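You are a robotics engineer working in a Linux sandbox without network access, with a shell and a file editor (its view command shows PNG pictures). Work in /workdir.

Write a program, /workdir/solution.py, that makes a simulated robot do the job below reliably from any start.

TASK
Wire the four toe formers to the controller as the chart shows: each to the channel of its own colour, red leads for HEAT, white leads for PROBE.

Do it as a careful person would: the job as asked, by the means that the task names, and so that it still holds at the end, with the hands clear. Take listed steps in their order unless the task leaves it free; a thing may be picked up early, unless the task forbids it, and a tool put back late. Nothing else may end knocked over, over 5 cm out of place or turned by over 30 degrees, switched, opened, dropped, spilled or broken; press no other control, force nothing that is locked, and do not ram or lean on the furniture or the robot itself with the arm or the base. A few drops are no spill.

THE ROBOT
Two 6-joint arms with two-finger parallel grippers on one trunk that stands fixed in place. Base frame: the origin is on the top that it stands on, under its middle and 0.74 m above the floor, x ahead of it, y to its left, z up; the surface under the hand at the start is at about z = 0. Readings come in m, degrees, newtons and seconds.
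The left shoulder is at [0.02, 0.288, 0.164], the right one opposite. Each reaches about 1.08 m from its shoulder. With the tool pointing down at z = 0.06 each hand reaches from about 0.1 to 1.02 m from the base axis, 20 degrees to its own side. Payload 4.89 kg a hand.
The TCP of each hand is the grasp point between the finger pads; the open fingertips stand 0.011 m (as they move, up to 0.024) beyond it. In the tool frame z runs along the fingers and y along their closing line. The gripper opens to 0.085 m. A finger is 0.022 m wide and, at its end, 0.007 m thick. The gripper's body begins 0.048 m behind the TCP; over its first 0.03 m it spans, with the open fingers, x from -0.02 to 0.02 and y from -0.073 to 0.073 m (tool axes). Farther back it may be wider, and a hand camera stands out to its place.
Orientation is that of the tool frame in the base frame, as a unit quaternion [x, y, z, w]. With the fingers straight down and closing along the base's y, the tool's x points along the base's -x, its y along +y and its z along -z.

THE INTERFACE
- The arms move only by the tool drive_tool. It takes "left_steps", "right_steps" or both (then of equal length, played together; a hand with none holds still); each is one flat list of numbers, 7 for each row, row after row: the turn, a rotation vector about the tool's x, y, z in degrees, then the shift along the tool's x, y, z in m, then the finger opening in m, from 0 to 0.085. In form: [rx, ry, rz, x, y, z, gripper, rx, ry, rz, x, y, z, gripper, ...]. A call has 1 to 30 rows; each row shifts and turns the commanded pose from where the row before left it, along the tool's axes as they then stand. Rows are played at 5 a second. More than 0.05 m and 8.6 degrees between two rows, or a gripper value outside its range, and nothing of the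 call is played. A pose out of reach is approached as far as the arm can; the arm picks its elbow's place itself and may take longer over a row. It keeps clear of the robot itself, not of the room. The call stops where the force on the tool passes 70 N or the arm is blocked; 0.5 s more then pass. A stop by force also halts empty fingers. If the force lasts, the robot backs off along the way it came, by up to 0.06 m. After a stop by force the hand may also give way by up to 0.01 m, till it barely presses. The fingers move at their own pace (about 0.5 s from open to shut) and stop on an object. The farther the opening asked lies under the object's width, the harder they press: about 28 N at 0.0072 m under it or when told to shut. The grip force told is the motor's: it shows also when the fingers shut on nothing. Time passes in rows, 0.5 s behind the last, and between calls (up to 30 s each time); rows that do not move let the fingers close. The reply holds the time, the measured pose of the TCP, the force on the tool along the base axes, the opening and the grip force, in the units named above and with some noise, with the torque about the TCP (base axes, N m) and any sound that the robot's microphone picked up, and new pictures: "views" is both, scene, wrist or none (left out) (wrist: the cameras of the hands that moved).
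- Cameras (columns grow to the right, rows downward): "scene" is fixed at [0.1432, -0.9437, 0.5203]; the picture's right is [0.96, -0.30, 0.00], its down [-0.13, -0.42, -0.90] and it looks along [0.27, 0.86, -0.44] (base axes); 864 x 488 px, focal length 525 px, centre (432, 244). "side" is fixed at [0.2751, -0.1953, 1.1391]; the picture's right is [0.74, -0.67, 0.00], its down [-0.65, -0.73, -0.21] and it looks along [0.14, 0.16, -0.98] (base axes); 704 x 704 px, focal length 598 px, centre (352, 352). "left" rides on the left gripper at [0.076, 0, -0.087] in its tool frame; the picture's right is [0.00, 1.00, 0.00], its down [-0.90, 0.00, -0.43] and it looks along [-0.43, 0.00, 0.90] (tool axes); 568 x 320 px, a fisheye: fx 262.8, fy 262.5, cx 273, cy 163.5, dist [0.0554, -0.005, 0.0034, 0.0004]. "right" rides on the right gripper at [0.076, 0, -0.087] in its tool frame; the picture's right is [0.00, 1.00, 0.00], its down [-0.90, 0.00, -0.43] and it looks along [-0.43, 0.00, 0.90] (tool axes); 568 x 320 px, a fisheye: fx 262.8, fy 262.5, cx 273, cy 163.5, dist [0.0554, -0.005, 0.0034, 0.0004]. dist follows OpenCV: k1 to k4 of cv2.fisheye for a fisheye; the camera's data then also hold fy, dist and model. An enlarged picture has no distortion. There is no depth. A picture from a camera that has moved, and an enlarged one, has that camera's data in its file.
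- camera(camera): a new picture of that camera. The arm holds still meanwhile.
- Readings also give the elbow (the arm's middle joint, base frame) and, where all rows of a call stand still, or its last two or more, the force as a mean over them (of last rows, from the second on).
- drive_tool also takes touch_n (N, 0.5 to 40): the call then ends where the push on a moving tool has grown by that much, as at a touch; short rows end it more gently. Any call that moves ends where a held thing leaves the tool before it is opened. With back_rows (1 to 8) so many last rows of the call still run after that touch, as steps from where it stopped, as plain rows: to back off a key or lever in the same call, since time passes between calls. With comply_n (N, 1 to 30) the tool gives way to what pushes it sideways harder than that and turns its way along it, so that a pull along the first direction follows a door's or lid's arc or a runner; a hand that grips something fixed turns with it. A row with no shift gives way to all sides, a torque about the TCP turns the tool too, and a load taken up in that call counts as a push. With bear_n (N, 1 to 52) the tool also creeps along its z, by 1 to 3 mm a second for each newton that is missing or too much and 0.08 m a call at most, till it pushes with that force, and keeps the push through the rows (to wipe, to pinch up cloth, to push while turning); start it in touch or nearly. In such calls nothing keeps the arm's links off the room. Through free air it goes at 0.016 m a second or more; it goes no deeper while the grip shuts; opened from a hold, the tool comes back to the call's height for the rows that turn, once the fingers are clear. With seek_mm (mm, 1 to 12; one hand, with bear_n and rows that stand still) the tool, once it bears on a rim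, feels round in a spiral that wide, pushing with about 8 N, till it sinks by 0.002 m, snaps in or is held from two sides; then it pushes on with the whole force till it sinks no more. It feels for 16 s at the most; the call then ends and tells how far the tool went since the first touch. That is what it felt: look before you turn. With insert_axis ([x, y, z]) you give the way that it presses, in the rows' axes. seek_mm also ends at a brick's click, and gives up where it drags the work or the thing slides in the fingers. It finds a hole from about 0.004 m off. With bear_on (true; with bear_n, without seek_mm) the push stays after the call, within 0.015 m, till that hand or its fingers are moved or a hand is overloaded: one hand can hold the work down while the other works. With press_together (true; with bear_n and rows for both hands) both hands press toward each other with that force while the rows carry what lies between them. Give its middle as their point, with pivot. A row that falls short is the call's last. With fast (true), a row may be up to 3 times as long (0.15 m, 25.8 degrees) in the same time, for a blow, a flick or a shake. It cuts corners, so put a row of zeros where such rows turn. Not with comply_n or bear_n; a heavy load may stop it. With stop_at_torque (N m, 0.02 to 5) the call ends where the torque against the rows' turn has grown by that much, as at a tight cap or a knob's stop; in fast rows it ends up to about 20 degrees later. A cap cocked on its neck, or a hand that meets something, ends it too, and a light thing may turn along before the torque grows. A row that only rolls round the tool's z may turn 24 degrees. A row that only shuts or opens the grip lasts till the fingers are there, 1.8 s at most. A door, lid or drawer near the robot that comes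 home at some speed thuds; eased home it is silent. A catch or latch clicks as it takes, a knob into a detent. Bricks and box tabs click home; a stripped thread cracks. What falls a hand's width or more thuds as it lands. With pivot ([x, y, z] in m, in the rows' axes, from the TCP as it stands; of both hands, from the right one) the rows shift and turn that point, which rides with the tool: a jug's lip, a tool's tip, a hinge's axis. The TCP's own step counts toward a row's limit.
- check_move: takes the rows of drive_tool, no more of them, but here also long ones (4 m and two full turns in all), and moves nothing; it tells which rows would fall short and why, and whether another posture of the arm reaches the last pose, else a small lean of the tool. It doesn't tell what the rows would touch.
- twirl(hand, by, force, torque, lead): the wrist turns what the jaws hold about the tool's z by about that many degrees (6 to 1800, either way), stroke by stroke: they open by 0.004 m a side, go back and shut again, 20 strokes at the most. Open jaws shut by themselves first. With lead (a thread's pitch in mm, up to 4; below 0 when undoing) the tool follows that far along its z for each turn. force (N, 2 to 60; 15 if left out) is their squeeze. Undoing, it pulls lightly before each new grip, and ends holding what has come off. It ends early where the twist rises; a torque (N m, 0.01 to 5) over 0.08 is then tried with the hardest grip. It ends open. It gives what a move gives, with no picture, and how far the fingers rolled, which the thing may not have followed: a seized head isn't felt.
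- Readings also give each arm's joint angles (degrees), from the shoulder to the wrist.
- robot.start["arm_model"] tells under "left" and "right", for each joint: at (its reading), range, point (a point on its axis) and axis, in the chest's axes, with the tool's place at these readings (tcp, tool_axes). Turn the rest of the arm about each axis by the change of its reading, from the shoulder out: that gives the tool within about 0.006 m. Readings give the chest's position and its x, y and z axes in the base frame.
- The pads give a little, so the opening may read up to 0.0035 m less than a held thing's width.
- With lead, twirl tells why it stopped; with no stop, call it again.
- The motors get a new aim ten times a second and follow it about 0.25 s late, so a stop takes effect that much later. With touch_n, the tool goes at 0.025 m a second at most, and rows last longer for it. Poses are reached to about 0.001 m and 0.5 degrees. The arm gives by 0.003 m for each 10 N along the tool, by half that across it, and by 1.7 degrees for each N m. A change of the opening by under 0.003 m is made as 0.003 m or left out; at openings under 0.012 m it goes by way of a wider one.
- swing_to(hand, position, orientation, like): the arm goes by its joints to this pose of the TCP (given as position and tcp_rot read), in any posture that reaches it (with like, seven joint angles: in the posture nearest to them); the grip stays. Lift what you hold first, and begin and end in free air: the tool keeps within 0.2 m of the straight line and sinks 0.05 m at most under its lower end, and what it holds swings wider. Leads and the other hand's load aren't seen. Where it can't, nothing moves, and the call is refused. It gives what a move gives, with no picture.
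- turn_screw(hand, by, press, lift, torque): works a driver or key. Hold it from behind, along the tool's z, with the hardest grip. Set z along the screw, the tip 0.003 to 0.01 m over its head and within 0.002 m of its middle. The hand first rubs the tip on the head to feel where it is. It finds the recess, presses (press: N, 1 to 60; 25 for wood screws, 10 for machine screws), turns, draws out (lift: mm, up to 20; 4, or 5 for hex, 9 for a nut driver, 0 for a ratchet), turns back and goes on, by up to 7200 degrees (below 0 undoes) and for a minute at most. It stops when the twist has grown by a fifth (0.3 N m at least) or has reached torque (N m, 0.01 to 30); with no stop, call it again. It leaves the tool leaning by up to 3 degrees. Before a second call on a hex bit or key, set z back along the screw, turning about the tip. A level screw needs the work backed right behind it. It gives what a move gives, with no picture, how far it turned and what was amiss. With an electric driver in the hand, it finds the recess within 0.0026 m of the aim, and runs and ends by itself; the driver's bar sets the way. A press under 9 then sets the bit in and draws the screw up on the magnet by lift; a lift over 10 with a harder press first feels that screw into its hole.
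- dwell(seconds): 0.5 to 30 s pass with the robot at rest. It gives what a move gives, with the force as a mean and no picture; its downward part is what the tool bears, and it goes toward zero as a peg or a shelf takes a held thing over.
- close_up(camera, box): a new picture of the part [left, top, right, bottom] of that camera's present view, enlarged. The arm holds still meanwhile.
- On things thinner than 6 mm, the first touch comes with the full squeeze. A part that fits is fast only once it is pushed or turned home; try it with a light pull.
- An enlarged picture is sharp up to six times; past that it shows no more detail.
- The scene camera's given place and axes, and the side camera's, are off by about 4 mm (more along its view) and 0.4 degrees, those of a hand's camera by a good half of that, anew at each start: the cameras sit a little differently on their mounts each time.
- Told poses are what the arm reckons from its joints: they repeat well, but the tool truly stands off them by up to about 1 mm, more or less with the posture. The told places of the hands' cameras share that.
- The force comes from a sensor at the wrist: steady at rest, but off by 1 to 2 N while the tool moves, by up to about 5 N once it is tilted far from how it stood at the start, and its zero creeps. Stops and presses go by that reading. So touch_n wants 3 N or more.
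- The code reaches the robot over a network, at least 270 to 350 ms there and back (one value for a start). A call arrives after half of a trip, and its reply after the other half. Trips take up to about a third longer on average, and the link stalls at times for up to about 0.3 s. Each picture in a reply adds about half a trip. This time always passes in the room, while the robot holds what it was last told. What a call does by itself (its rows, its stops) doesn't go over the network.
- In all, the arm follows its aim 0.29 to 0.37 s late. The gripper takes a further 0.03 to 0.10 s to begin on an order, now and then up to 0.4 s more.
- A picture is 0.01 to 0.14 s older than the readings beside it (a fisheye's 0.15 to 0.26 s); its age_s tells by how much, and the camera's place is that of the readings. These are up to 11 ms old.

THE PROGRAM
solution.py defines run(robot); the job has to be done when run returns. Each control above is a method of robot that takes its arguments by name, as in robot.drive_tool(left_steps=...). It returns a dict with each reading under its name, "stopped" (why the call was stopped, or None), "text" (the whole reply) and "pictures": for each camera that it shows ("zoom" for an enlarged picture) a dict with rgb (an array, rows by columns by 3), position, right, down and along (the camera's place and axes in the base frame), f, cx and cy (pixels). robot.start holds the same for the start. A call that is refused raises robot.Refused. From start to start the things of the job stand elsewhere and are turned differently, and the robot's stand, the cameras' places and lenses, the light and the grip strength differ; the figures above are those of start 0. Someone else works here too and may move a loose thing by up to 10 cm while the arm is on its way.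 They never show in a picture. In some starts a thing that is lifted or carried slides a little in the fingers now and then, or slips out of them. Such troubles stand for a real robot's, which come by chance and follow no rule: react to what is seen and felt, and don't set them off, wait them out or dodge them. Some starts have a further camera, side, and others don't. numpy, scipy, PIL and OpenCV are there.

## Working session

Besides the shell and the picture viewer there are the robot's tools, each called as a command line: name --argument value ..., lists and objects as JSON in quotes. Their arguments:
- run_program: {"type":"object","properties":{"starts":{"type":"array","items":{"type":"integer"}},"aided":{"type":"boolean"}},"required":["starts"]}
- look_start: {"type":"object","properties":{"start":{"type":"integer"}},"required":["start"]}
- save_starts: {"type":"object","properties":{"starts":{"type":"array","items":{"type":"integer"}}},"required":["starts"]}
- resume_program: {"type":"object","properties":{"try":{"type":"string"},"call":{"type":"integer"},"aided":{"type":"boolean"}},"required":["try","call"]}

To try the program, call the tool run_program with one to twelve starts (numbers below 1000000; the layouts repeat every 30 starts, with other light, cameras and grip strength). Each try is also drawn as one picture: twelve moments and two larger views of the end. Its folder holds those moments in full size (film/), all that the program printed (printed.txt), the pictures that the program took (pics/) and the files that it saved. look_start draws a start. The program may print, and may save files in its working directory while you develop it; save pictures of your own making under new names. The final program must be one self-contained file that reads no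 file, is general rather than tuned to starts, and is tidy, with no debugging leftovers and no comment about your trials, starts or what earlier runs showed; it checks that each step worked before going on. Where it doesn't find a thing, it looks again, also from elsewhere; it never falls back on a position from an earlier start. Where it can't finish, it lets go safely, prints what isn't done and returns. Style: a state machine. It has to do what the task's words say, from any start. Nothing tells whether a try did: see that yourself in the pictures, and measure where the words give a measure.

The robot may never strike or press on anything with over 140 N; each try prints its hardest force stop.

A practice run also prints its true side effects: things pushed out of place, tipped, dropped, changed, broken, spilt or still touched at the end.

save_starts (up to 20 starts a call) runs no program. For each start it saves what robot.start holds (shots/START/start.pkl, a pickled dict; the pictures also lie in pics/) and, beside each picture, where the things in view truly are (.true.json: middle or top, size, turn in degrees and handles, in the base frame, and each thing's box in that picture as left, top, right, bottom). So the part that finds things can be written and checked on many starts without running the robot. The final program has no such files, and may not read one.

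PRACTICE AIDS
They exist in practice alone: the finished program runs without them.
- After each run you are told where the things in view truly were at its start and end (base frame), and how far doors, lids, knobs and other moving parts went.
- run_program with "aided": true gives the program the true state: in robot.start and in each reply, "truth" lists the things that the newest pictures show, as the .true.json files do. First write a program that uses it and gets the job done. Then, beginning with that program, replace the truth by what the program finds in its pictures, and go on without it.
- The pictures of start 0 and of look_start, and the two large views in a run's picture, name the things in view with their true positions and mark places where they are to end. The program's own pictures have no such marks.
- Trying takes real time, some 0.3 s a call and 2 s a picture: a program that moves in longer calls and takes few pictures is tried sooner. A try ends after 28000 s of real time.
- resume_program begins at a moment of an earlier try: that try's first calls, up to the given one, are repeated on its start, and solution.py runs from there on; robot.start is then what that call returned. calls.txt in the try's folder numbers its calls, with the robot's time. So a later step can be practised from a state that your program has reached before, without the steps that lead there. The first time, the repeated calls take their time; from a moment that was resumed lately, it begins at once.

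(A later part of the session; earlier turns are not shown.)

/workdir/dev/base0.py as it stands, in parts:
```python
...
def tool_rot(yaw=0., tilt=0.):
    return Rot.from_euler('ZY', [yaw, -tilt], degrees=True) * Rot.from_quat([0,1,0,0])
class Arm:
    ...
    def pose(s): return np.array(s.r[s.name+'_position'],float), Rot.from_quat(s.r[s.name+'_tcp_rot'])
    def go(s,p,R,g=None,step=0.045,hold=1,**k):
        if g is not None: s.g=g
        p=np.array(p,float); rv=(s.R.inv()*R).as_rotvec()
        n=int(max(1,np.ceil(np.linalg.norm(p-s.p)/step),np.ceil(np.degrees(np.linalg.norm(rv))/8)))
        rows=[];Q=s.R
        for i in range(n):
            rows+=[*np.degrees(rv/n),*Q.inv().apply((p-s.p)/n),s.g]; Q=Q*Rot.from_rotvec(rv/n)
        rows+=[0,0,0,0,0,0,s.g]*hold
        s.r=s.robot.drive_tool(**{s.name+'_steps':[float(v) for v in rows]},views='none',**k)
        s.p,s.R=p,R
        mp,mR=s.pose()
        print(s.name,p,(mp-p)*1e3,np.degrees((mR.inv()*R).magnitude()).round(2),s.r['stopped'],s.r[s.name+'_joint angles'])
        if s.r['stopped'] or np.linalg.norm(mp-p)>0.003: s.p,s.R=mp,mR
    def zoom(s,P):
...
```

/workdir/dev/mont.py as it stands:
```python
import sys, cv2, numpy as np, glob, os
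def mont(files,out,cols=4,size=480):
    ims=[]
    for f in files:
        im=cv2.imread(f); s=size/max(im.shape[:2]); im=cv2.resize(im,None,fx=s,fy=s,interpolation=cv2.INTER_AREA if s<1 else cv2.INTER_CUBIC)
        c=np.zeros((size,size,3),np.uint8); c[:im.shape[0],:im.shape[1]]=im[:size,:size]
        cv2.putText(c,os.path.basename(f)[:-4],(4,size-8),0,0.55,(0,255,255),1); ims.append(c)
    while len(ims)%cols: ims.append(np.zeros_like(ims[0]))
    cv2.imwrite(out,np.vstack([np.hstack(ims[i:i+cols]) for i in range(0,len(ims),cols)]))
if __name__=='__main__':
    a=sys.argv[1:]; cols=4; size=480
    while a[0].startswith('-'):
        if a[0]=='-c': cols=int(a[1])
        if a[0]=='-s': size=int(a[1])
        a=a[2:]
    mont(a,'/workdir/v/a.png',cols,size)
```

run_program --starts '[0,1,2,3]' --aided true

```text
start 0: the program ran to its end; ended at 13 s after 11 calls; force stops 0; side effects: none; picture: runs/006_start0/film.png
truly, at the start (base frame, m): red heater lead middle [0.305, 0.253, 0.003]; red heater plug middle [0.399, 0.302, 0.007], turned -75.0 degrees; red heater plug middle [0.411, 0.256, 0.007], turned -75.0 degrees; white probe lead middle [0.215, -0.269, 0.003]; white probe plug middle [0.322, -0.286, 0.007], turned -112.0 degrees; white probe plug middle [0.304, -0.331, 0.007], turned -112.0 degrees; red heater lead middle [0.249, 0.1, 0.003]; red heater plug middle [0.355, 0.114, 0.007], turned -95.0 degrees; red heater plug middle [0.35, 0.066, 0.007], turned -96.0 degrees; white probe lead middle [0.265, -0.15, 0.003]; white probe plug middle [0.356, -0.091, 0.007], turned -70.0 degrees; white probe plug middle [0.372, -0.137, 0.007], turned -70.0 degrees; red heater lead middle [0.299, -0.476, 0.003]; red heater plug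 middle [0.391, -0.423, 0.007], turned -73.0 degrees; red heater plug middle [0.405, -0.468, 0.007], turned -73.0 degrees; white probe lead middle [0.248, 0.175, 0.003]
truly, at the end (base frame, m): red heater lead middle [0.305, 0.253, 0.003]; red heater plug middle [0.399, 0.302, 0.007], turned -75.0 degrees; red heater plug middle [0.411, 0.256, 0.007], turned -75.0 degrees; white probe lead middle [0.215, -0.269, 0.003]; white probe plug middle [0.322, -0.286, 0.007], turned -112.0 degrees; white probe plug middle [0.304, -0.331, 0.007], turned -112.0 degrees; red heater lead middle [0.249, 0.1, 0.003]; red heater plug middle [0.355, 0.114, 0.007], turned -95.0 degrees; red heater plug middle [0.35, 0.066, 0.007], turned -96.0 degrees; white probe lead middle [0.265, -0.15, 0.003]; white probe plug middle [0.356, -0.091, 0.007], turned -70.0 degrees; white probe plug middle [0.372, -0.137, 0.007], turned -70.0 degrees; red heater lead middle [0.299, -0.476, 0.003]; red heater plug middle [0.391, -0.423, 0.007], turned -73.0 degrees; red heater plug middle [0.405, -0.468, 0.007], turned -73.0 degrees; white probe lead middle [0.248, 0.175, 0.003]
left [0.36 0.47 0.4 ] [ 0.2 -0.1 -0.2] 0.2 None [-35.7, -28.8, 0.0, 103.2, 74.4, 89.9, -35.7]
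right [ 0.37 -0.03  0.42] [-0.2 -0.4 -0.4] 0.16 None [35.9, -0.8, 0.0, 80.1, 79.3, 90.1, 35.9]
zoom [27, 46, 210, 56] [-0.7872 -0.5222] 0.5298899756181997 got -0.8084485108039711 -0.5438972162740898 0.5528518590617091
zoom [151, 38, 396, 48] [ 0.0034 -0.5208] 0.5299721410457419 got 0.002817959797106895 -0.5061055795603983 0.5335337215855721
zoom [336, 47, 519, 57] [ 0.795  -0.5195] 0.5300540406279313 got 0.8080886642037722 -0.5382072720202217 0.552206883142135
right [ 0.376 -0.03   0.175] [-0.3 -0.9  0.2] 0.12 None [43.7, 1.2, 0.0, 124.1, 143.9, 107.1, 41.0]
zoom [13, 155, 185, 165] [-0.8612 -0.0125] 0.5191736693363549 got -0.8632883703973752 -0.018410499453153522 0.5176813707619394
zoom [146, 154, 401, 164] [ 0.005  -0.0144] 0.5201915343154406 got 0.0027457440966501922 -0.01812191103789123 0.5198608822991031
zoom [362, 154, 534, 164] [ 0.8728 -0.0162] 0.5212123955917835 got 0.8707370737073707 -0.02365236523652361 0.5207187385405208
right [ 0.376 -0.2    0.175] [-0.3 -0.4  0. ] 0.42 None [17.1, -19.0, 0.0, 136.7, 132.3, 94.1, 16.4]
zoom [201, 210, 345, 220] [0.0025 0.2052] 0.28259772719303383 got 0.00019960079840318227 0.20089820359281438 0.2834331337325349

start 1: the program ran to its end; ended at 12 s after 11 calls; force stops 0; side effects: none; picture: runs/006_start1/film.png
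truly, at the start (base frame, m): red heater lead middle [0.361, 0.453, 0.003]; red heater plug middle [0.461, 0.418, 0.007], turned -123.0 degrees; red heater plug middle [0.435, 0.377, 0.007], turned -123.0 degrees; white probe lead middle [0.229, -0.25, 0.003]; white probe plug middle [0.331, -0.212, 0.007], turned -83.0 degrees; white probe plug middle [0.337, -0.26, 0.007], turned -83.0 degrees; red heater lead middle [0.304, 0.162, 0.003]; red heater plug middle [0.408, 0.183, 0.007], turned -92.0 degrees; red heater plug middle [0.406, 0.135, 0.007], turned -92.0 degrees; white probe lead middle [0.292, -0.055, 0.003]; white probe plug middle [0.396, -0.025, 0.007], turned -87.0 degrees; white probe plug middle [0.399, -0.073, 0.007], turned -87.0 degrees; red heater lead middle [0.298, -0.399, 0.003]; red heater plug middle [0.387, -0.341, 0.007], turned -70.0 degrees; red heater plug middle [0.403, -0.387, 0.007], turned -70.0 degrees; white probe lead middle [0.305, 0.254, 0.003]
truly, at the end (base frame, m): red heater lead middle [0.361, 0.453, 0.003]; red heater plug middle [0.461, 0.418, 0.007], turned -123.0 degrees; red heater plug middle [0.435, 0.377, 0.007], turned -123.0 degrees; white probe lead middle [0.229, -0.25, 0.003]; white probe plug middle [0.331, -0.212, 0.007], turned -83.0 degrees; white probe plug middle [0.337, -0.26, 0.007], turned -83.0 degrees; red heater lead middle [0.304, 0.162, 0.003]; red heater plug middle [0.408, 0.183, 0.007], turned -92.0 degrees; red heater plug middle [0.406, 0.135, 0.007], turned -92.0 degrees; white probe lead middle [0.292, -0.055, 0.003]; white probe plug middle [0.396, -0.025, 0.007], turned -87.0 degrees; white probe plug middle [0.399, -0.073, 0.007], turned -87.0 degrees; red heater lead middle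 [0.298, -0.399, 0.003]; red heater plug middle [0.387, -0.341, 0.007], turned -70.0 degrees; red heater plug middle [0.403, -0.387, 0.007], turned -70.0 degrees; white probe lead middle [0.305, 0.254, 0.003]
left [0.36 0.47 0.4 ] [ 0.4 -0.5  0.2] 0.2 None [-35.6, -28.8, 0.0, 103.2, 74.4, 89.8, -35.6]
right [ 0.37 -0.03  0.42] [-0.7  0.   0.1] 0.0 None [36.0, -0.8, 0.0, 80.0, 79.3, 90.1, 36.0]
zoom [28, 47, 210, 57] [-0.7853 -0.5169] 0.5271447770995122 got -0.802466756600501 -0.5374831374060512 0.5473116207361727
zoom [151, 38, 395, 48] [ 0.0028 -0.5174] 0.5281027884966739 got 0.00037397157816003863 -0.5057965594614809 0.5310396409872851
zoom [336, 47, 518, 57] [ 0.7934 -0.5178] 0.5290644079933626 got 0.8030449026787435 -0.5374831374060512 0.5473116207361727
right [ 0.376 -0.03   0.175] [-0.5 -0.3  0.5] 0.27 None [43.7, 1.1, 0.0, 124.2, 144.1, 106.9, 40.7]
zoom [12, 154, 185, 164] [-0.8668 -0.017 ] 0.5211767629716747 got -0.8682370261317629 -0.02355539197644463 0.5226352594773648
zoom [145, 154, 400, 164] [ 0.0003 -0.0146] 0.5194303555063957 got -0.0020135456708768496 -0.01812191103789123 0.5198608822991031
zoom [361, 155, 533, 165] [ 0.8646 -0.0122] 0.5176927113958015 got 0.864017499088589 -0.018410499453153522 0.5176813707619394
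right [ 0.376 -0.2    0.175] [-0.9  0.5 -0.4] 0.31 None [17.6, -18.7, 0.0, 136.6, 132.4, 94.6, 16.9]
zoom [201, 211, 345, 221] [0.0021 0.2065] 0.2823540927901038 got 0.00019994001799459026 0.20513845846246126 0.2839148255523343

start 2: the program ran to its end; ended at 13 s after 11 calls; force stops 0; side effects: none; picture: runs/006_start2/film.png
truly, at the start (base frame, m): red heater lead middle [0.189, 0.294, 0.003]; red heater plug middle [0.291, 0.323, 0.007], turned -87.0 degrees; red heater plug middle [0.293, 0.276, 0.008], turned -88.0 degrees; white probe lead middle [0.226, -0.262, 0.003]; white probe plug middle [0.309, -0.193, 0.007], turned -63.0 degrees; white probe plug middle [0.331, -0.236, 0.007], turned -63.0 degrees; red heater lead middle [0.246, 0.206, 0.003]; red heater plug middle [0.352, 0.196, 0.007], turned -108.0 degrees; red heater plug middle [0.337, 0.151, 0.007], turned -108.0 degrees; white probe lead middle [0.242, -0.031, 0.003]; white probe plug middle [0.345, 0.004, 0.007], turned -84.0 degrees; white probe plug middle [0.35, -0.044, 0.007], turned -84.0 degrees; red heater lead middle [0.264, -0.339, 0.003]; red heater plug middle [0.37, -0.324, 0.007], turned -95.0 degrees; red heater plug middle [0.366, -0.372, 0.007], turned -95.0 degrees; white probe lead middle [0.304, 0.283, 0.003]
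truly, at the end (base frame, m): red heater lead middle [0.189, 0.294, 0.003]; red heater plug middle [0.291, 0.323, 0.007], turned -87.0 degrees; red heater plug middle [0.293, 0.276, 0.008], turned -88.0 degrees; white probe lead middle [0.226, -0.262, 0.003]; white probe plug middle [0.309, -0.193, 0.007], turned -63.0 degrees; white probe plug middle [0.331, -0.236, 0.007], turned -63.0 degrees; red heater lead middle [0.246, 0.206, 0.003]; red heater plug middle [0.352, 0.196, 0.007], turned -108.0 degrees; red heater plug middle [0.337, 0.151, 0.007], turned -108.0 degrees; white probe lead middle [0.242, -0.031, 0.003]; white probe plug middle [0.345, 0.004, 0.007], turned -84.0 degrees; white probe plug middle [0.35, -0.044, 0.007], turned -84.0 degrees; red heater lead middle [0.264, -0.339, 0.003]; red heater plug middle [0.37, -0.324, 0.007], turned -95.0 degrees; red heater plug middle [0.366, -0.372, 0.007], turned -95.0 degrees; white probe lead middle [0.304, 0.283, 0.003]
left [0.36 0.47 0.4 ] [-0.6 -0.5 -0.2] 0.16 None [-35.7, -28.9, 0.0, 103.2, 74.3, 89.9, -35.7]
right [ 0.37 -0.03  0.42] [-0.3 -0.1 -0.1] 0.0 None [35.9, -0.7, 0.0, 80.0, 79.2, 90.0, 35.9]
zoom [27, 47, 209, 57] [-0.7937 -0.5209] 0.5303113594448122 got -0.809219446058493 -0.5384466395506489 0.5500677900445478
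zoom [150, 38, 395, 48] [-0.0022 -0.5215] 0.5303043292648083 got -0.0022543678376854945 -0.5061055795603983 0.5335337215855721
zoom [335, 46, 518, 56] [ 0.789  -0.5221] 0.5302972437487629 got 0.8025193798449612 -0.5428294573643412 0.5503875968992248
right [ 0.376 -0.03   0.175] [-0.5  0.2 -0.1] 0.29 None [43.8, 1.3, 0.0, 123.9, 143.7, 107.0, 41.2]
zoom [12, 156, 184, 166] [-0.8684 -0.0082] 0.5188410046412645 got -0.8702821546353977 -0.012825210699890071 0.5203371198241115
zoom [144, 155, 400, 165] [-0.002  -0.0118] 0.5207847897995852 got -0.004228718514432821 -0.01397315683029973 0.5221548078690936
zoom [360, 155, 533, 165] [ 0.8676 -0.0153] 0.5227395187499035 got 0.861980596741717 -0.018304960644334616 0.5198608822991031
right [ 0.376 -0.2    0.175] [-0.7  0.4 -0.4] 0.17 None [17.5, -18.7, 0.0, 136.6, 132.3, 94.3, 16.8]
zoom [199, 210, 343, 220] [-0.0066  0.2061] 0.2834772521728526 got -0.007991209669363699 0.20107881330536412 0.28368794326241137

start 3: the program ran to its end; ended at 14 s after 11 calls; force stops 0; side effects: none; picture: runs/006_start3/film.png
truly, at the start (base frame, m): red heater lead middle [0.273, 0.403, 0.003]; red heater plug middle [0.377, 0.426, 0.007], turned -91.0 degrees; red heater plug middle [0.377, 0.378, 0.007], turned -91.0 degrees; white probe lead middle [0.317, -0.267, 0.003]; white probe plug middle [0.416, -0.223, 0.007], turned -79.0 degrees; white probe plug middle [0.425, -0.27, 0.007], turned -79.0 degrees; red heater lead middle [0.207, 0.096, 0.003]; red heater plug middle [0.31, 0.123, 0.007], turned -89.0 degrees; red heater plug middle [0.311, 0.075, 0.007], turned -89.0 degrees; white probe lead middle [0.287, 0.002, 0.003]; white probe plug middle [0.395, -0.004, 0.007], turned -106.0 degrees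; white probe plug middle [0.382, -0.05, 0.007], turned -106.0 degrees; red heater lead middle [0.387, -0.363, 0.003]; red heater plug middle [0.494, -0.366, 0.007], turned -105.0 degrees; red heater plug middle [0.481, -0.412, 0.007], turned -105.0 degrees; white probe lead middle [0.256, 0.231, 0.003]
truly, at the end (base frame, m): red heater lead middle [0.273, 0.403, 0.003]; red heater plug middle [0.377, 0.426, 0.007], turned -91.0 degrees; red heater plug middle [0.377, 0.378, 0.007], turned -91.0 degrees; white probe lead middle [0.317, -0.267, 0.003]; white probe plug middle [0.416, -0.223, 0.007], turned -79.0 degrees; white probe plug middle [0.425, -0.27, 0.007], turned -79.0 degrees; red heater lead middle [0.207, 0.096, 0.003]; red heater plug middle [0.31, 0.123, 0.007], turned -89.0 degrees; red heater plug middle [0.311, 0.075, 0.007], turned -89.0 degrees; white probe lead middle [0.287, 0.002, 0.003]; white probe plug middle [0.395, -0.004, 0.007], turned -106.0 degrees; white probe plug middle [0.382, -0.05, 0.007], turned -106.0 degrees; red heater lead middle [0.387, -0.363, 0.003]; red heater plug middle [0.494, -0.366, 0.007], turned -105.0 degrees; red heater plug middle [0.481, -0.412, 0.007], turned -105.0 degrees; white probe lead middle [0.256, 0.231, 0.003]
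left [0.36 0.47 0.4 ] [-0.3 -1.   0.2] 0.16 None [-35.5, -28.9, 0.0, 103.2, 74.4, 89.9, -35.6]
right [ 0.37 -0.03  0.42] [-0.1 -0.2  0.3] 0.23 None [35.9, -0.8, 0.0, 80.1, 79.4, 90.1, 35.9]
zoom [27, 45, 210, 55] [-0.7914 -0.5298] 0.5329122559130302 got -0.8095981271946937 -0.5491611392898946 0.5540382364416699
zoom [150, 36, 396, 46] [ 0.0012 -0.5303] 0.5328885416076403 got 0.000378501135503385 -0.5155185465556397 0.5374716124148373
zoom [335, 45, 518, 55] [ 0.7933 -0.5308] 0.5328647880029845 got 0.8033773291925465 -0.5483307453416149 0.5512422360248447
right [ 0.376 -0.03   0.175] [ 0.  -0.2  0.5] 0.27 None [43.9, 1.3, 0.0, 123.9, 143.6, 107.3, 41.2]
zoom [13, 153, 186, 163] [-0.8585 -0.0213] 0.5172066578022423 got -0.8613806995055849 -0.028566196667277097 0.5200512726606848
zoom [146, 153, 402, 163] [ 0.0065 -0.0213] 0.5208799622080852 got 0.004964147821290657 -0.02206287920573635 0.5221548078690936
zoom [362, 153, 535, 163] [ 0.8778 -0.0213] 0.524592538898097 got 0.875624652970572 -0.02887284841754585 0.5256339070886545
right [ 0.376 -0.2    0.175] [ 0.2  0.5 -0.4] 0.24 None [17.6, -18.6, 0.0, 136.5, 132.4, 94.6, 16.9]
zoom [202, 208, 346, 218] [0.0048 0.1971] 0.283165127477116 got 0.004391217564870237 0.19321357285429142 0.2834331337325349
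```

```bash
cd /workdir; ls runs; d=$(ls -d runs/* | tail -1); ls $d; python3 dev/mont.py -c 4 $(ls $d/pics/*zoom.png)
```

```text
002_start0
003_start0
004_start0
005_start0
006_start0
006_start1
006_start2
006_start3
calls.txt
data.pkl
film
film.png
pics
printed.txt
solution.py
```

View /workdir/v/a.png

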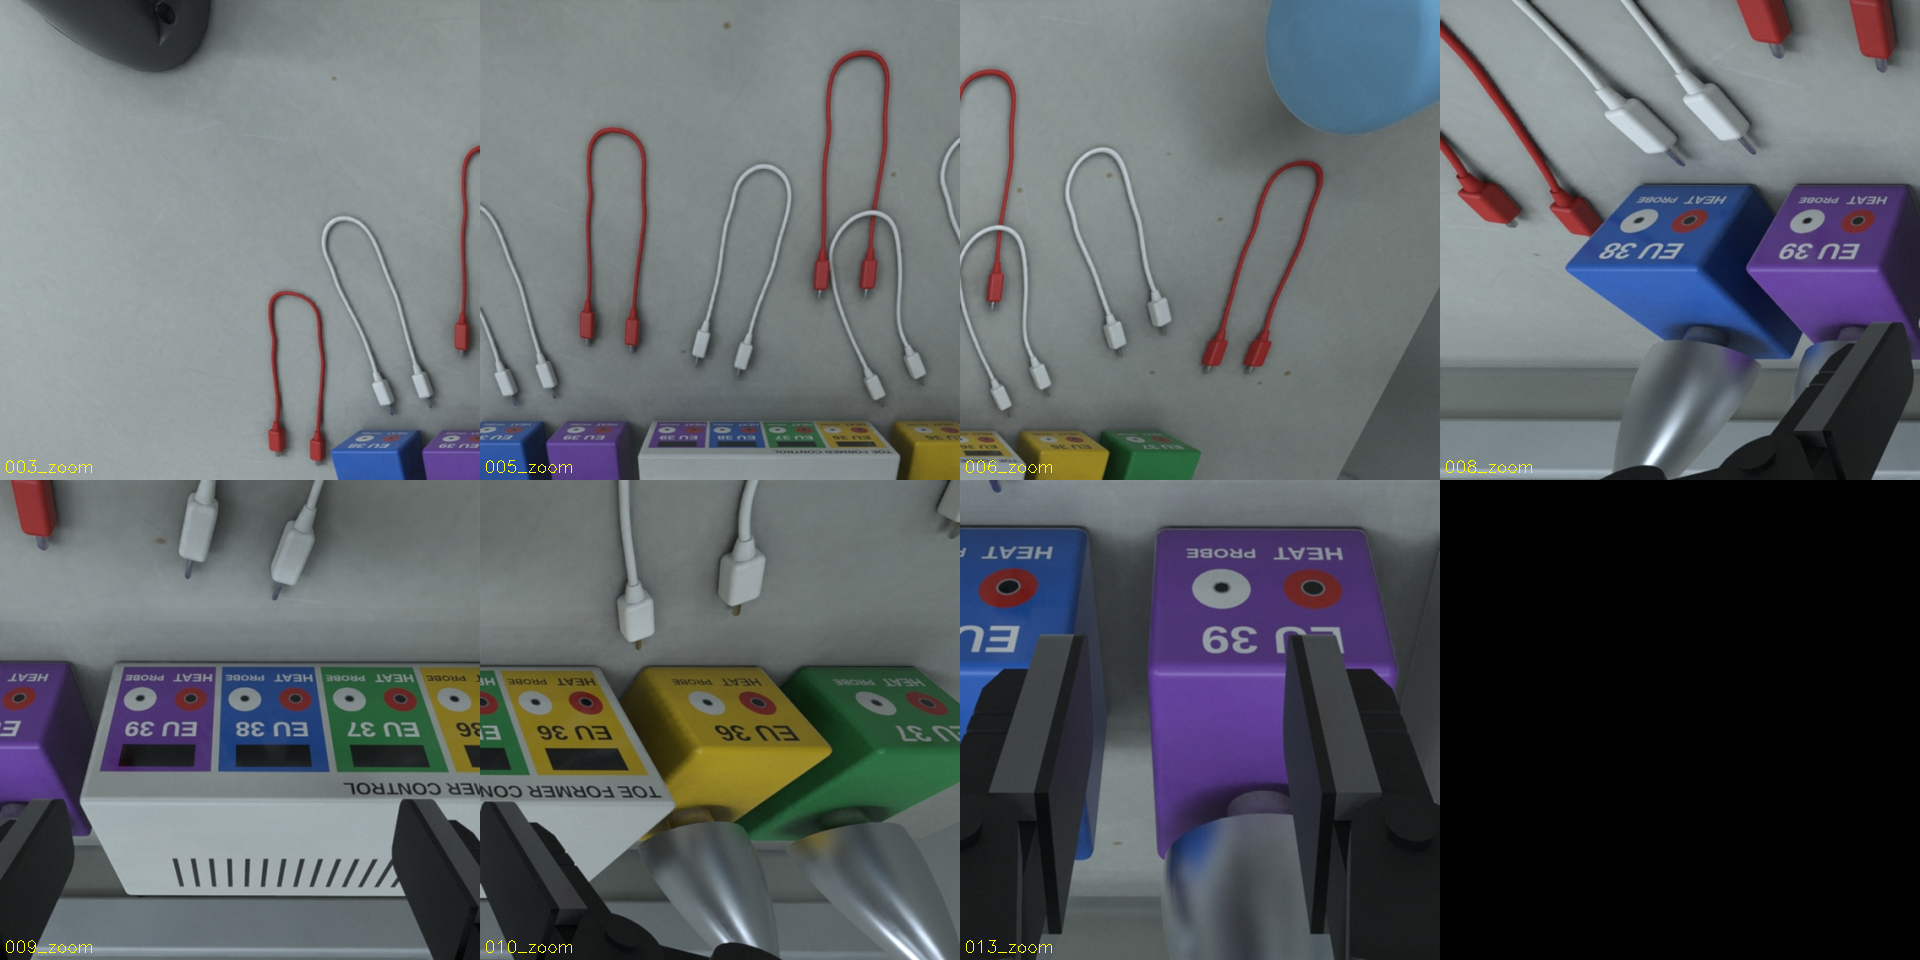

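```bash
cd /workdir && sed -i 's/^        print(s.name/        if VERB: print(s.name/; s/^        print(.zoom/        if VERB: print("zoom"[:0]+\x27zoom/' dev/base0.py && sed -i '3a VERB=False' dev/base0.py && cat > dev/g2.py <<'EOF'
def run(robot):
    A={1:Arm(robot,'left'),-1:Arm(robot,'right')}; D={}
    T=D['truth']=robot.start.get('truth')
    things=T['things'] if isinstance(T,dict) else T
    plugs=[t for t in things if 'plug' in t['name']]
    yc=-0.03
    for s,a in A.items(): a.go([0.37,yc+s*0.27,0.42],tool_rot(),hold=2)
    for s,a in A.items():
        D['mos',s]=[a.zoom([(0.1,yc+s*y,0),(0.57,yc+s*y,0),(0.32,yc+s*y-0.2,0),(0.32,yc+s*y+0.2,0)]) for y in (0.0,0.40)]
        p,Q=a.pose()
        D['open',s]=(a.zoom([p+Q.apply([0,y,0.0]) for y in (-0.06,0.06)]),{k:v for k,v in a.r.items() if k!='pictures'})
    for s,a in A.items():
        a.go([0.35,yc+s*0.17,0.22],tool_rot(0,20),hold=2)
        D['pan',s]=a.zoom([(0.49,yc+s*y,0.034) for y in (-0.07,0.42)])
        a.go([0.37,yc+s*0.27,0.42],tool_rot(),g=0.03)
    for s,a in A.items():
        mine=[t for t in plugs if (t['centre'][1]-yc)*s>0]
        D['close',s]=[]
        for t in mine[1::2][:2]:
            c=np.array(t['centre']); Q=tool_rot(t['yaw']+90)
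            a.go(c*[1,1,0]+[0,0,0.337]-Q.apply(a.cam_p),Q,hold=2)
            D['close',s].append((t,a.zoom([c+[x,y,0] for x in (-0.06,0.06) for y in (-0.06,0.06)])))
        a.go([0.30,yc+s*0.2,0.12],tool_rot(),hold=2)
        p,Q=a.pose()
        D['fing',s]=(a.zoom([p+Q.apply([0,y,0.015]) for y in (-0.035,0.035)]),{k:v for k,v in a.r.items() if k!='pictures'})
        a.go([0.37,yc+s*0.27,0.42],tool_rot())
    pickle.dump(D,open('data.pkl','wb'))
EOF
cat dev/base0.py dev/g2.py > solution.py; python3 -m py_compile solution.py
```

```text
(no output)
```

run_program --starts '[0,2,3,5,9,10,13,14,15,17,18,19]' --aided true

```text
start 0: the program ran to its end; ended at 39 s after 28 calls; force stops 0; side effects: none; picture: runs/007_start0/film.png
truly, at the start (base frame, m): red heater lead middle [0.305, 0.253, 0.003]; red heater plug middle [0.399, 0.302, 0.007], turned -75.0 degrees; red heater plug middle [0.411, 0.256, 0.007], turned -75.0 degrees; white probe lead middle [0.215, -0.269, 0.003]; white probe plug middle [0.322, -0.286, 0.007], turned -112.0 degrees; white probe plug middle [0.304, -0.331, 0.007], turned -112.0 degrees; red heater lead middle [0.249, 0.1, 0.003]; red heater plug middle [0.355, 0.114, 0.007], turned -95.0 degrees; red heater plug middle [0.35, 0.066, 0.007], turned -96.0 degrees; white probe lead middle [0.265, -0.15, 0.003]; white probe plug middle [0.356, -0.091, 0.007], turned -70.0 degrees; white probe plug middle [0.372, -0.137, 0.007], turned -70.0 degrees; red heater lead middle [0.299, -0.476, 0.003]; red heater plug middle [0.391, -0.423, 0.007], turned -73.0 degrees; red heater plug middle [0.405, -0.468, 0.007], turned -73.0 degrees; white probe lead middle [0.248, 0.175, 0.003]
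truly, at the end (base frame, m): red heater lead middle [0.305, 0.253, 0.003]; red heater plug middle [0.399, 0.302, 0.007], turned -75.0 degrees; red heater plug middle [0.411, 0.256, 0.007], turned -75.0 degrees; white probe lead middle [0.215, -0.269, 0.003]; white probe plug middle [0.322, -0.286, 0.007], turned -112.0 degrees; white probe plug middle [0.304, -0.331, 0.007], turned -112.0 degrees; red heater lead middle [0.249, 0.1, 0.003]; red heater plug middle [0.355, 0.114, 0.007], turned -95.0 degrees; red heater plug middle [0.35, 0.066, 0.007], turned -96.0 degrees; white probe lead middle [0.265, -0.15, 0.003]; white probe plug middle [0.356, -0.091, 0.007], turned -70.0 degrees; white probe plug middle [0.372, -0.137, 0.007], turned -70.0 degrees; red heater lead middle [0.299, -0.476, 0.003]; red heater plug middle [0.391, -0.423, 0.007], turned -73.0 degrees; red heater plug middle [0.405, -0.468, 0.007], turned -73.0 degrees; white probe lead middle [0.248, 0.175, 0.003]

start 2: the program ran to its end; ended at 42 s after 28 calls; force stops 0; side effects: none; picture: runs/007_start2/film.png
truly, at the start (base frame, m): red heater lead middle [0.189, 0.294, 0.003]; red heater plug middle [0.291, 0.323, 0.007], turned -87.0 degrees; red heater plug middle [0.293, 0.276, 0.008], turned -88.0 degrees; white probe lead middle [0.226, -0.262, 0.003]; white probe plug middle [0.309, -0.193, 0.007], turned -63.0 degrees; white probe plug middle [0.331, -0.236, 0.007], turned -63.0 degrees; red heater lead middle [0.246, 0.206, 0.003]; red heater plug middle [0.352, 0.196, 0.007], turned -108.0 degrees; red heater plug middle [0.337, 0.151, 0.007], turned -108.0 degrees; white probe lead middle [0.242, -0.031, 0.003]; white probe plug middle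 [0.345, 0.004, 0.007], turned -84.0 degrees; white probe plug middle [0.35, -0.044, 0.007], turned -84.0 degrees; red heater lead middle [0.264, -0.339, 0.003]; red heater plug middle [0.37, -0.324, 0.007], turned -95.0 degrees; red heater plug middle [0.366, -0.372, 0.007], turned -95.0 degrees; white probe lead middle [0.304, 0.283, 0.003]
truly, at the end (base frame, m): red heater lead middle [0.189, 0.294, 0.003]; red heater plug middle [0.291, 0.323, 0.007], turned -87.0 degrees; red heater plug middle [0.293, 0.276, 0.008], turned -88.0 degrees; white probe lead middle [0.226, -0.262, 0.003]; white probe plug middle [0.309, -0.193, 0.007], turned -63.0 degrees; white probe plug middle [0.331, -0.236, 0.007], turned -63.0 degrees; red heater lead middle [0.246, 0.206, 0.003]; red heater plug middle [0.352, 0.196, 0.007], turned -108.0 degrees; red heater plug middle [0.337, 0.151, 0.007], turned -108.0 degrees; white probe lead middle [0.242, -0.031, 0.003]; white probe plug middle [0.345, 0.004, 0.007], turned -84.0 degrees; white probe plug middle [0.35, -0.044, 0.007], turned -84.0 degrees; red heater lead middle [0.264, -0.339, 0.003]; red heater plug middle [0.37, -0.324, 0.007], turned -95.0 degrees; red heater plug middle [0.366, -0.372, 0.007], turned -95.0 degrees; white probe lead middle [0.304, 0.283, 0.003]

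start 3: the program ran to its end; ended at 44 s after 28 calls; force stops 0; side effects: none; picture: runs/007_start3/film.png
truly, at the start (base frame, m): red heater lead middle [0.273, 0.403, 0.003]; red heater plug middle [0.377, 0.426, 0.007], turned -91.0 degrees; red heater plug middle [0.377, 0.378, 0.007], turned -91.0 degrees; white probe lead middle [0.317, -0.267, 0.003]; white probe plug middle [0.416, -0.223, 0.007], turned -79.0 degrees; white probe plug middle [0.425, -0.27, 0.007], turned -79.0 degrees; red heater lead middle [0.207, 0.096, 0.003]; red heater plug middle [0.31, 0.123, 0.007], turned -89.0 degrees; red heater plug middle [0.311, 0.075, 0.007], turned -89.0 degrees; white probe lead middle [0.287, 0.002, 0.003]; white probe plug middle [0.395, -0.004, 0.007], turned -106.0 degrees; white probe plug middle [0.382, -0.05, 0.007], turned -106.0 degrees; red heater lead middle [0.387, -0.363, 0.003]; red heater plug middle [0.494, -0.366, 0.007], turned -105.0 degrees; red heater plug middle [0.481, -0.412, 0.007], turned -105.0 degrees; white probe lead middle [0.256, 0.231, 0.003]
truly, at the end (base frame, m): red heater lead middle [0.273, 0.403, 0.003]; red heater plug middle [0.377, 0.426, 0.007], turned -91.0 degrees; red heater plug middle [0.377, 0.378, 0.007], turned -91.0 degrees; white probe lead middle [0.317, -0.267, 0.003]; white probe plug middle [0.416, -0.223, 0.007], turned -79.0 degrees; white probe plug middle [0.425, -0.27, 0.007], turned -79.0 degrees; red heater lead middle [0.207, 0.096, 0.003]; red heater plug middle [0.31, 0.123, 0.007], turned -89.0 degrees; red heater plug middle [0.311, 0.075, 0.007], turned -89.0 degrees; white probe lead middle [0.287, 0.002, 0.003]; white probe plug middle [0.395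, -0.004, 0.007], turned -106.0 degrees; white probe plug middle [0.382, -0.05, 0.007], turned -106.0 degrees; red heater lead middle [0.387, -0.363, 0.003]; red heater plug middle [0.494, -0.366, 0.007], turned -105.0 degrees; red heater plug middle [0.481, -0.412, 0.007], turned -105.0 degrees; white probe lead middle [0.256, 0.231, 0.003]

start 5: the program ran to its end; ended at 44 s after 28 calls; force stops 0; side effects: none; picture: runs/007_start5/film.png
truly, at the start (base frame, m): red heater lead middle [0.307, 0.307, 0.003]; red heater plug middle [0.394, 0.37, 0.007], turned -71.0 degrees; red heater plug middle [0.412, 0.324, 0.007], turned -65.0 degrees; white probe lead middle [0.255, -0.262, 0.003]; white probe plug middle [0.363, -0.247, 0.007], turned -95.0 degrees; white probe plug middle [0.358, -0.295, 0.007], turned -95.0 degrees; red heater lead middle [0.295, 0.149, 0.003]; red heater plug middle [0.4, 0.134, 0.007], turned -112.0 degrees; red heater plug middle [0.383, 0.089, 0.007], turned -112.0 degrees; white probe lead middle [0.312, -0.147, 0.003]; white probe plug middle [0.381, -0.064, 0.007], turned -55.0 degrees; white probe plug middle [0.41, -0.102, 0.007], turned -53.0 degrees; red heater lead middle [0.381, -0.486, 0.003]; red heater plug middle [0.458, -0.413, 0.007], turned -60.0 degrees; red heater plug middle [0.482, -0.455, 0.007], turned -60.0 degrees; white probe lead middle [0.291, 0.286, 0.006]
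truly, at the end (base frame, m): red heater lead middle [0.307, 0.307, 0.003]; red heater plug middle [0.394, 0.37, 0.007], turned -71.0 degrees; red heater plug middle [0.412, 0.324, 0.007], turned -65.0 degrees; white probe lead middle [0.255, -0.262, 0.003]; white probe plug middle [0.363, -0.247, 0.007], turned -95.0 degrees; white probe plug middle [0.358, -0.295, 0.007], turned -95.0 degrees; red heater lead middle [0.295, 0.149, 0.003]; red heater plug middle [0.4, 0.134, 0.007], turned -112.0 degrees; red heater plug middle [0.383, 0.089, 0.007], turned -112.0 degrees; white probe lead middle [0.312, -0.147, 0.003]; white probe plug middle [0.381, -0.064, 0.007], turned -55.0 degrees; white probe plug middle [0.41, -0.102, 0.007], turned -53.0 degrees; red heater lead middle [0.381, -0.486, 0.003]; red heater plug middle [0.458, -0.413, 0.007], turned -60.0 degrees; red heater plug middle [0.482, -0.455, 0.007], turned -60.0 degrees; white probe lead middle [0.291, 0.286, 0.006]

start 9: the program ran to its end; ended at 44 s after 28 calls; force stops 0; side effects: none; picture: runs/007_start9/film.png
truly, at the start (base frame, m): red heater lead middle [0.239, 0.256, 0.003]; red heater plug middle [0.35, 0.275, 0.007], turned -84.0 degrees; red heater plug middle [0.333, 0.235, 0.007], turned -87.0 degrees; white probe lead middle [0.285, -0.313, 0.003]; white probe plug middle [0.391, -0.291, 0.007], turned -92.0 degrees; white probe plug middle [0.39, -0.339, 0.007], turned -92.0 degrees; red heater lead middle [0.269, 0.068, 0.003]; red heater plug middle [0.373, 0.082, 0.007], turned -93.0 degrees; red heater plug middle [0.372, 0.042, 0.007], turned -94.0 degrees; white probe lead middle [0.317, -0.138, 0.003]; white probe plug middle [0.421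, -0.108, 0.007], turned -87.0 degrees; white probe plug middle [0.423, -0.156, 0.007], turned -87.0 degrees; red heater lead middle [0.382, -0.521, 0.003]; red heater plug middle [0.464, -0.454, 0.007], turned -64.0 degrees; red heater plug middle [0.485, -0.497, 0.007], turned -64.0 degrees; white probe lead middle [0.291, 0.173, 0.003]
truly, at the end (base frame, m): red heater lead middle [0.239, 0.256, 0.003]; red heater plug middle [0.35, 0.275, 0.007], turned -84.0 degrees; red heater plug middle [0.333, 0.235, 0.007], turned -87.0 degrees; white probe lead middle [0.285, -0.313, 0.003]; white probe plug middle [0.391, -0.291, 0.007], turned -92.0 degrees; white probe plug middle [0.39, -0.339, 0.007], turned -92.0 degrees; red heater lead middle [0.269, 0.068, 0.003]; red heater plug middle [0.373, 0.082, 0.007], turned -93.0 degrees; red heater plug middle [0.372, 0.042, 0.007], turned -94.0 degrees; white probe lead middle [0.317, -0.138, 0.003]; white probe plug middle [0.421, -0.108, 0.007], turned -87.0 degrees; white probe plug middle [0.423, -0.156, 0.007], turned -87.0 degrees; red heater lead middle [0.382, -0.521, 0.003]; red heater plug middle [0.464, -0.454, 0.007], turned -64.0 degrees; red heater plug middle [0.485, -0.497, 0.007], turned -64.0 degrees; white probe lead middle [0.291, 0.173, 0.003]

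start 10: the program ran to its end; ended at 43 s after 28 calls; force stops 0; side effects: none; picture: runs/007_start10/film.png
truly, at the start (base frame, m): red heater lead middle [0.359, 0.348, 0.003]; red heater plug middle [0.465, 0.356, 0.007], turned -99.0 degrees; red heater plug middle [0.458, 0.309, 0.007], turned -99.0 degrees; white probe lead middle [0.202, -0.301, 0.003]; white probe plug middle [0.309, -0.28, 0.007], turned -92.0 degrees; white probe plug middle [0.307, -0.328, 0.007], turned -92.0 degrees; red heater lead middle [0.245, 0.106, 0.003]; red heater plug middle [0.351, 0.109, 0.007], turned -101.0 degrees; red heater plug middle [0.342, 0.062, 0.007], turned -102.0 degrees; white probe lead middle [0.311, -0.166, 0.004]; white probe plug middle [0.404, -0.116, 0.007], turned -76.0 degrees; white probe plug middle [0.422, -0.161, 0.007], turned -81.0 degrees; red heater lead middle [0.238, -0.397, 0.003]; red heater plug middle [0.342, -0.416, 0.007], turned -113.0 degrees; red heater plug middle [0.323, -0.46, 0.007], turned -113.0 degrees; white probe lead middle [0.274, 0.217, 0.003]
truly, at the end (base frame, m): red heater lead middle [0.359, 0.348, 0.003]; red heater plug middle [0.465, 0.356, 0.007], turned -99.0 degrees; red heater plug middle [0.458, 0.309, 0.007], turned -99.0 degrees; white probe lead middle [0.202, -0.301, 0.003]; white probe plug middle [0.309, -0.28, 0.007], turned -92.0 degrees; white probe plug middle [0.307, -0.328, 0.007], turned -92.0 degrees; red heater lead middle [0.245, 0.106, 0.003]; red heater plug middle [0.351, 0.109, 0.007], turned -101.0 degrees; red heater plug middle [0.342, 0.062, 0.007], turned -102.0 degrees; white probe lead middle [0.311, -0.166, 0.004]; white probe plug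 middle [0.404, -0.116, 0.007], turned -76.0 degrees; white probe plug middle [0.422, -0.161, 0.007], turned -81.0 degrees; red heater lead middle [0.238, -0.397, 0.003]; red heater plug middle [0.342, -0.416, 0.007], turned -113.0 degrees; red heater plug middle [0.323, -0.46, 0.007], turned -113.0 degrees; white probe lead middle [0.274, 0.217, 0.003]

start 13: the program ran to its end; ended at 40 s after 28 calls; force stops 0; side effects: none; picture: runs/007_start13/film.png
truly, at the start (base frame, m): red heater lead middle [0.258, 0.242, 0.003]; red heater plug middle [0.345, 0.303, 0.007], turned -68.0 degrees; red heater plug middle [0.363, 0.259, 0.007], turned -68.0 degrees; white probe lead middle [0.251, -0.294, 0.004]; white probe plug middle [0.358, -0.296, 0.007], turned -103.0 degrees; white probe plug middle [0.349, -0.343, 0.007], turned -108.0 degrees; red heater lead middle [0.278, 0.084, 0.004]; red heater plug middle [0.386, 0.088, 0.007], turned -97.0 degrees; red heater plug middle [0.375, 0.045, 0.007], turned -99.0 degrees; white probe lead middle [0.293, -0.141, 0.003]; white probe plug middle [0.398, -0.115, 0.007], turned -89.0 degrees; white probe plug middle [0.399, -0.163, 0.007], turned -89.0 degrees; red heater lead middle [0.374, -0.48, 0.003]; red heater plug middle [0.474, -0.443, 0.007], turned -83.0 degrees; red heater plug middle [0.48, -0.491, 0.007], turned -83.0 degrees; white probe lead middle [0.254, 0.119, 0.004]
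truly, at the end (base frame, m): red heater lead middle [0.258, 0.242, 0.003]; red heater plug middle [0.345, 0.303, 0.007], turned -68.0 degrees; red heater plug middle [0.363, 0.259, 0.007], turned -68.0 degrees; white probe lead middle [0.251, -0.294, 0.004]; white probe plug middle [0.358, -0.296, 0.007], turned -103.0 degrees; white probe plug middle [0.349, -0.343, 0.007], turned -108.0 degrees; red heater lead middle [0.278, 0.084, 0.004]; red heater plug middle [0.386, 0.088, 0.007], turned -97.0 degrees; red heater plug middle [0.375, 0.045, 0.007], turned -99.0 degrees; white probe lead middle [0.293, -0.141, 0.003]; white probe plug middle [0.398, -0.115, 0.007], turned -89.0 degrees; white probe plug middle [0.399, -0.163, 0.007], turned -89.0 degrees; red heater lead middle [0.374, -0.48, 0.003]; red heater plug middle [0.474, -0.443, 0.007], turned -83.0 degrees; red heater plug middle [0.48, -0.491, 0.007], turned -83.0 degrees; white probe lead middle [0.254, 0.119, 0.004]

start 14: the program ran to its end; ended at 42 s after 28 calls; force stops 0; side effects: none; picture: runs/007_start14/film.png
truly, at the start (base frame, m): red heater lead middle [0.221, 0.135, 0.004]; red heater plug middle [0.323, 0.165, 0.008], turned -87.0 degrees; red heater plug middle [0.326, 0.115, 0.008], turned -87.0 degrees; white probe lead middle [0.29, -0.381, 0.003]; white probe plug middle [0.371, -0.309, 0.007], turned -61.0 degrees; white probe plug middle [0.394, -0.351, 0.007], turned -61.0 degrees; red heater lead middle [0.303, 0.127, 0.003]; red heater plug middle [0.406, 0.106, 0.007], turned -114.0 degrees; red heater plug middle [0.389, 0.061, 0.007], turned -115.0 degrees; white probe lead middle [0.295, -0.151, 0.003]; white probe plug middle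 [0.401, -0.127, 0.007], turned -90.0 degrees; white probe plug middle [0.401, -0.175, 0.007], turned -90.0 degrees; red heater lead middle [0.369, -0.456, 0.003]; red heater plug middle [0.474, -0.436, 0.007], turned -92.0 degrees; red heater plug middle [0.471, -0.484, 0.007], turned -92.0 degrees; white probe lead middle [0.302, 0.223, 0.003]
truly, at the end (base frame, m): red heater lead middle [0.221, 0.135, 0.004]; red heater plug middle [0.323, 0.165, 0.008], turned -87.0 degrees; red heater plug middle [0.326, 0.115, 0.008], turned -87.0 degrees; white probe lead middle [0.29, -0.381, 0.003]; white probe plug middle [0.371, -0.309, 0.007], turned -61.0 degrees; white probe plug middle [0.394, -0.351, 0.007], turned -61.0 degrees; red heater lead middle [0.303, 0.127, 0.003]; red heater plug middle [0.406, 0.106, 0.007], turned -114.0 degrees; red heater plug middle [0.389, 0.061, 0.007], turned -115.0 degrees; white probe lead middle [0.295, -0.151, 0.003]; white probe plug middle [0.401, -0.127, 0.007], turned -90.0 degrees; white probe plug middle [0.401, -0.175, 0.007], turned -90.0 degrees; red heater lead middle [0.369, -0.456, 0.003]; red heater plug middle [0.474, -0.436, 0.007], turned -92.0 degrees; red heater plug middle [0.471, -0.484, 0.007], turned -92.0 degrees; white probe lead middle [0.302, 0.223, 0.003]

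start 15: the program ran to its end; ended at 41 s after 28 calls; force stops 0; side effects: none; picture: runs/007_start15/film.png
truly, at the start (base frame, m): red heater lead middle [0.434, 0.371, 0.003]; red heater plug middle [0.54, 0.358, 0.007], turned -110.0 degrees; red heater plug middle [0.523, 0.313, 0.007], turned -110.0 degrees; white probe lead middle [0.207, -0.3, 0.003]; white probe plug middle [0.314, -0.29, 0.007], turned -98.0 degrees; white probe plug middle [0.308, -0.338, 0.007], turned -98.0 degrees; red heater lead middle [0.222, 0.056, 0.003]; red heater plug middle [0.325, 0.082, 0.007], turned -89.0 degrees; red heater plug middle [0.326, 0.034, 0.007], turned -89.0 degrees; white probe lead middle [0.236, -0.102, 0.004]; white probe plug middle [0.351, -0.098, 0.007], turned -97.0 degrees; white probe plug middle [0.33, -0.13, 0.007], turned -90.0 degrees; red heater lead middle [0.298, -0.409, 0.003]; red heater plug middle [0.397, -0.448, 0.007], turned -125.0 degrees; red heater plug middle [0.37, -0.488, 0.007], turned -125.0 degrees; white probe lead middle [0.312, 0.079, 0.004]
truly, at the end (base frame, m): red heater lead middle [0.434, 0.371, 0.003]; red heater plug middle [0.54, 0.358, 0.007], turned -110.0 degrees; red heater plug middle [0.523, 0.313, 0.007], turned -110.0 degrees; white probe lead middle [0.207, -0.3, 0.003]; white probe plug middle [0.314, -0.29, 0.007], turned -98.0 degrees; white probe plug middle [0.308, -0.338, 0.007], turned -98.0 degrees; red heater lead middle [0.222, 0.056, 0.003]; red heater plug middle [0.325, 0.082, 0.007], turned -89.0 degrees; red heater plug middle [0.326, 0.034, 0.007], turned -89.0 degrees; white probe lead middle [0.236, -0.102, 0.004]; white probe plug middle [0.351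, -0.098, 0.007], turned -97.0 degrees; white probe plug middle [0.33, -0.13, 0.007], turned -90.0 degrees; red heater lead middle [0.298, -0.409, 0.003]; red heater plug middle [0.397, -0.448, 0.007], turned -125.0 degrees; red heater plug middle [0.37, -0.488, 0.007], turned -125.0 degrees; white probe lead middle [0.312, 0.079, 0.004]

start 17: the program ran to its end; ended at 41 s after 28 calls; force stops 0; side effects: none; picture: runs/007_start17/film.png
truly, at the start (base frame, m): red heater lead middle [0.35, 0.331, 0.003]; red heater plug middle [0.454, 0.356, 0.007], turned -90.0 degrees; red heater plug middle [0.454, 0.308, 0.007], turned -90.0 degrees; white probe lead middle [0.236, -0.326, 0.003]; white probe plug middle [0.341, -0.3, 0.007], turned -89.0 degrees; white probe plug middle [0.342, -0.348, 0.007], turned -89.0 degrees; red heater lead middle [0.308, 0.129, 0.004]; red heater plug middle [0.409, 0.096, 0.007], turned -121.0 degrees; red heater plug middle [0.384, 0.055, 0.007], turned -121.0 degrees; white probe lead middle [0.257, -0.118, 0.003]; white probe plug middle [0.365, -0.111, 0.007], turned -97.0 degrees; white probe plug middle [0.357, -0.158, 0.007], turned -100.0 degrees; red heater lead middle [0.317, -0.426, 0.003]; red heater plug middle [0.415, -0.466, 0.007], turned -125.0 degrees; red heater plug middle [0.388, -0.506, 0.007], turned -125.0 degrees; white probe lead middle [0.272, 0.114, 0.019]
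truly, at the end (base frame, m): red heater lead middle [0.35, 0.331, 0.003]; red heater plug middle [0.454, 0.356, 0.007], turned -90.0 degrees; red heater plug middle [0.454, 0.308, 0.007], turned -90.0 degrees; white probe lead middle [0.236, -0.326, 0.003]; white probe plug middle [0.341, -0.3, 0.007], turned -89.0 degrees; white probe plug middle [0.342, -0.348, 0.007], turned -89.0 degrees; red heater lead middle [0.308, 0.129, 0.004]; red heater plug middle [0.409, 0.096, 0.007], turned -121.0 degrees; red heater plug middle [0.384, 0.055, 0.007], turned -121.0 degrees; white probe lead middle [0.257, -0.118, 0.003]; white probe plug middle [0.365, -0.111, 0.007], turned -97.0 degrees; white probe plug middle [0.357, -0.158, 0.007], turned -100.0 degrees; red heater lead middle [0.317, -0.426, 0.003]; red heater plug middle [0.415, -0.466, 0.007], turned -125.0 degrees; red heater plug middle [0.388, -0.506, 0.007], turned -125.0 degrees; white probe lead middle [0.272, 0.114, 0.019]

start 18: the program ran to its end; ended at 43 s after 28 calls; force stops 0; side effects: none; picture: runs/007_start18/film.png
truly, at the start (base frame, m): red heater lead middle [0.296, 0.355, 0.003]; red heater plug middle [0.393, 0.311, 0.007], turned -128.0 degrees; red heater plug middle [0.363, 0.273, 0.007], turned -128.0 degrees; white probe lead middle [0.239, -0.298, 0.003]; white probe plug middle [0.348, -0.292, 0.007], turned -100.0 degrees; white probe plug middle [0.339, -0.339, 0.007], turned -100.0 degrees; red heater lead middle [0.199, -0.027, 0.003]; red heater plug middle [0.295, 0.019, 0.007], turned -78.0 degrees; red heater plug middle [0.306, -0.028, 0.007], turned -78.0 degrees; white probe lead middle [0.248, -0.114, 0.003]; white probe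 plug middle [0.355, -0.095, 0.007], turned -93.0 degrees; white probe plug middle [0.352, -0.143, 0.007], turned -93.0 degrees; red heater lead middle [0.278, -0.387, 0.003]; red heater plug middle [0.377, -0.428, 0.007], turned -126.0 degrees; red heater plug middle [0.349, -0.467, 0.007], turned -126.0 degrees; white probe lead middle [0.313, 0.122, 0.003]
truly, at the end (base frame, m): red heater lead middle [0.296, 0.355, 0.003]; red heater plug middle [0.393, 0.311, 0.007], turned -128.0 degrees; red heater plug middle [0.363, 0.273, 0.007], turned -128.0 degrees; white probe lead middle [0.239, -0.298, 0.003]; white probe plug middle [0.348, -0.292, 0.007], turned -100.0 degrees; white probe plug middle [0.339, -0.339, 0.007], turned -100.0 degrees; red heater lead middle [0.199, -0.027, 0.003]; red heater plug middle [0.295, 0.019, 0.007], turned -78.0 degrees; red heater plug middle [0.306, -0.028, 0.007], turned -78.0 degrees; white probe lead middle [0.248, -0.114, 0.003]; white probe plug middle [0.355, -0.095, 0.007], turned -93.0 degrees; white probe plug middle [0.352, -0.143, 0.007], turned -93.0 degrees; red heater lead middle [0.278, -0.387, 0.003]; red heater plug middle [0.377, -0.428, 0.007], turned -126.0 degrees; red heater plug middle [0.349, -0.467, 0.007], turned -126.0 degrees; white probe lead middle [0.313, 0.122, 0.003]

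start 19: the program ran to its end; ended at 43 s after 28 calls; force stops 0; side effects: none; picture: runs/007_start19/film.png
truly, at the start (base frame, m): red heater lead middle [0.265, 0.236, 0.004]; red heater plug middle [0.356, 0.292, 0.007], turned -71.0 degrees; red heater plug middle [0.37, 0.247, 0.007], turned -72.0 degrees; white probe lead middle [0.27, -0.307, 0.003]; white probe plug middle [0.376, -0.284, 0.007], turned -91.0 degrees; white probe plug middle [0.375, -0.332, 0.007], turned -91.0 degrees; red heater lead middle [0.266, 0.07, 0.003]; red heater plug middle [0.369, 0.098, 0.007], turned -88.0 degrees; red heater plug middle [0.371, 0.05, 0.007], turned -88.0 degrees; white probe lead middle [0.255, -0.148, 0.003]; white probe plug middle [0.36, -0.121, 0.007], turned -89.0 degrees; white probe plug middle [0.361, -0.169, 0.007], turned -89.0 degrees; red heater lead middle [0.326, -0.431, 0.003]; red heater plug middle [0.429, -0.458, 0.007], turned -118.0 degrees; red heater plug middle [0.407, -0.501, 0.007], turned -118.0 degrees; white probe lead middle [0.228, 0.201, 0.003]
truly, at the end (base frame, m): red heater lead middle [0.265, 0.236, 0.004]; red heater plug middle [0.356, 0.292, 0.007], turned -71.0 degrees; red heater plug middle [0.37, 0.247, 0.007], turned -72.0 degrees; white probe lead middle [0.27, -0.307, 0.003]; white probe plug middle [0.376, -0.284, 0.007], turned -91.0 degrees; white probe plug middle [0.375, -0.332, 0.007], turned -91.0 degrees; red heater lead middle [0.266, 0.07, 0.003]; red heater plug middle [0.369, 0.098, 0.007], turned -88.0 degrees; red heater plug middle [0.371, 0.05, 0.007], turned -88.0 degrees; white probe lead middle [0.255, -0.148, 0.003]; white probe plug middle [0.36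, -0.121, 0.007], turned -89.0 degrees; white probe plug middle [0.361, -0.169, 0.007], turned -89.0 degrees; red heater lead middle [0.326, -0.431, 0.003]; red heater plug middle [0.429, -0.458, 0.007], turned -118.0 degrees; red heater plug middle [0.407, -0.501, 0.007], turned -118.0 degrees; white probe lead middle [0.228, 0.201, 0.003]
```

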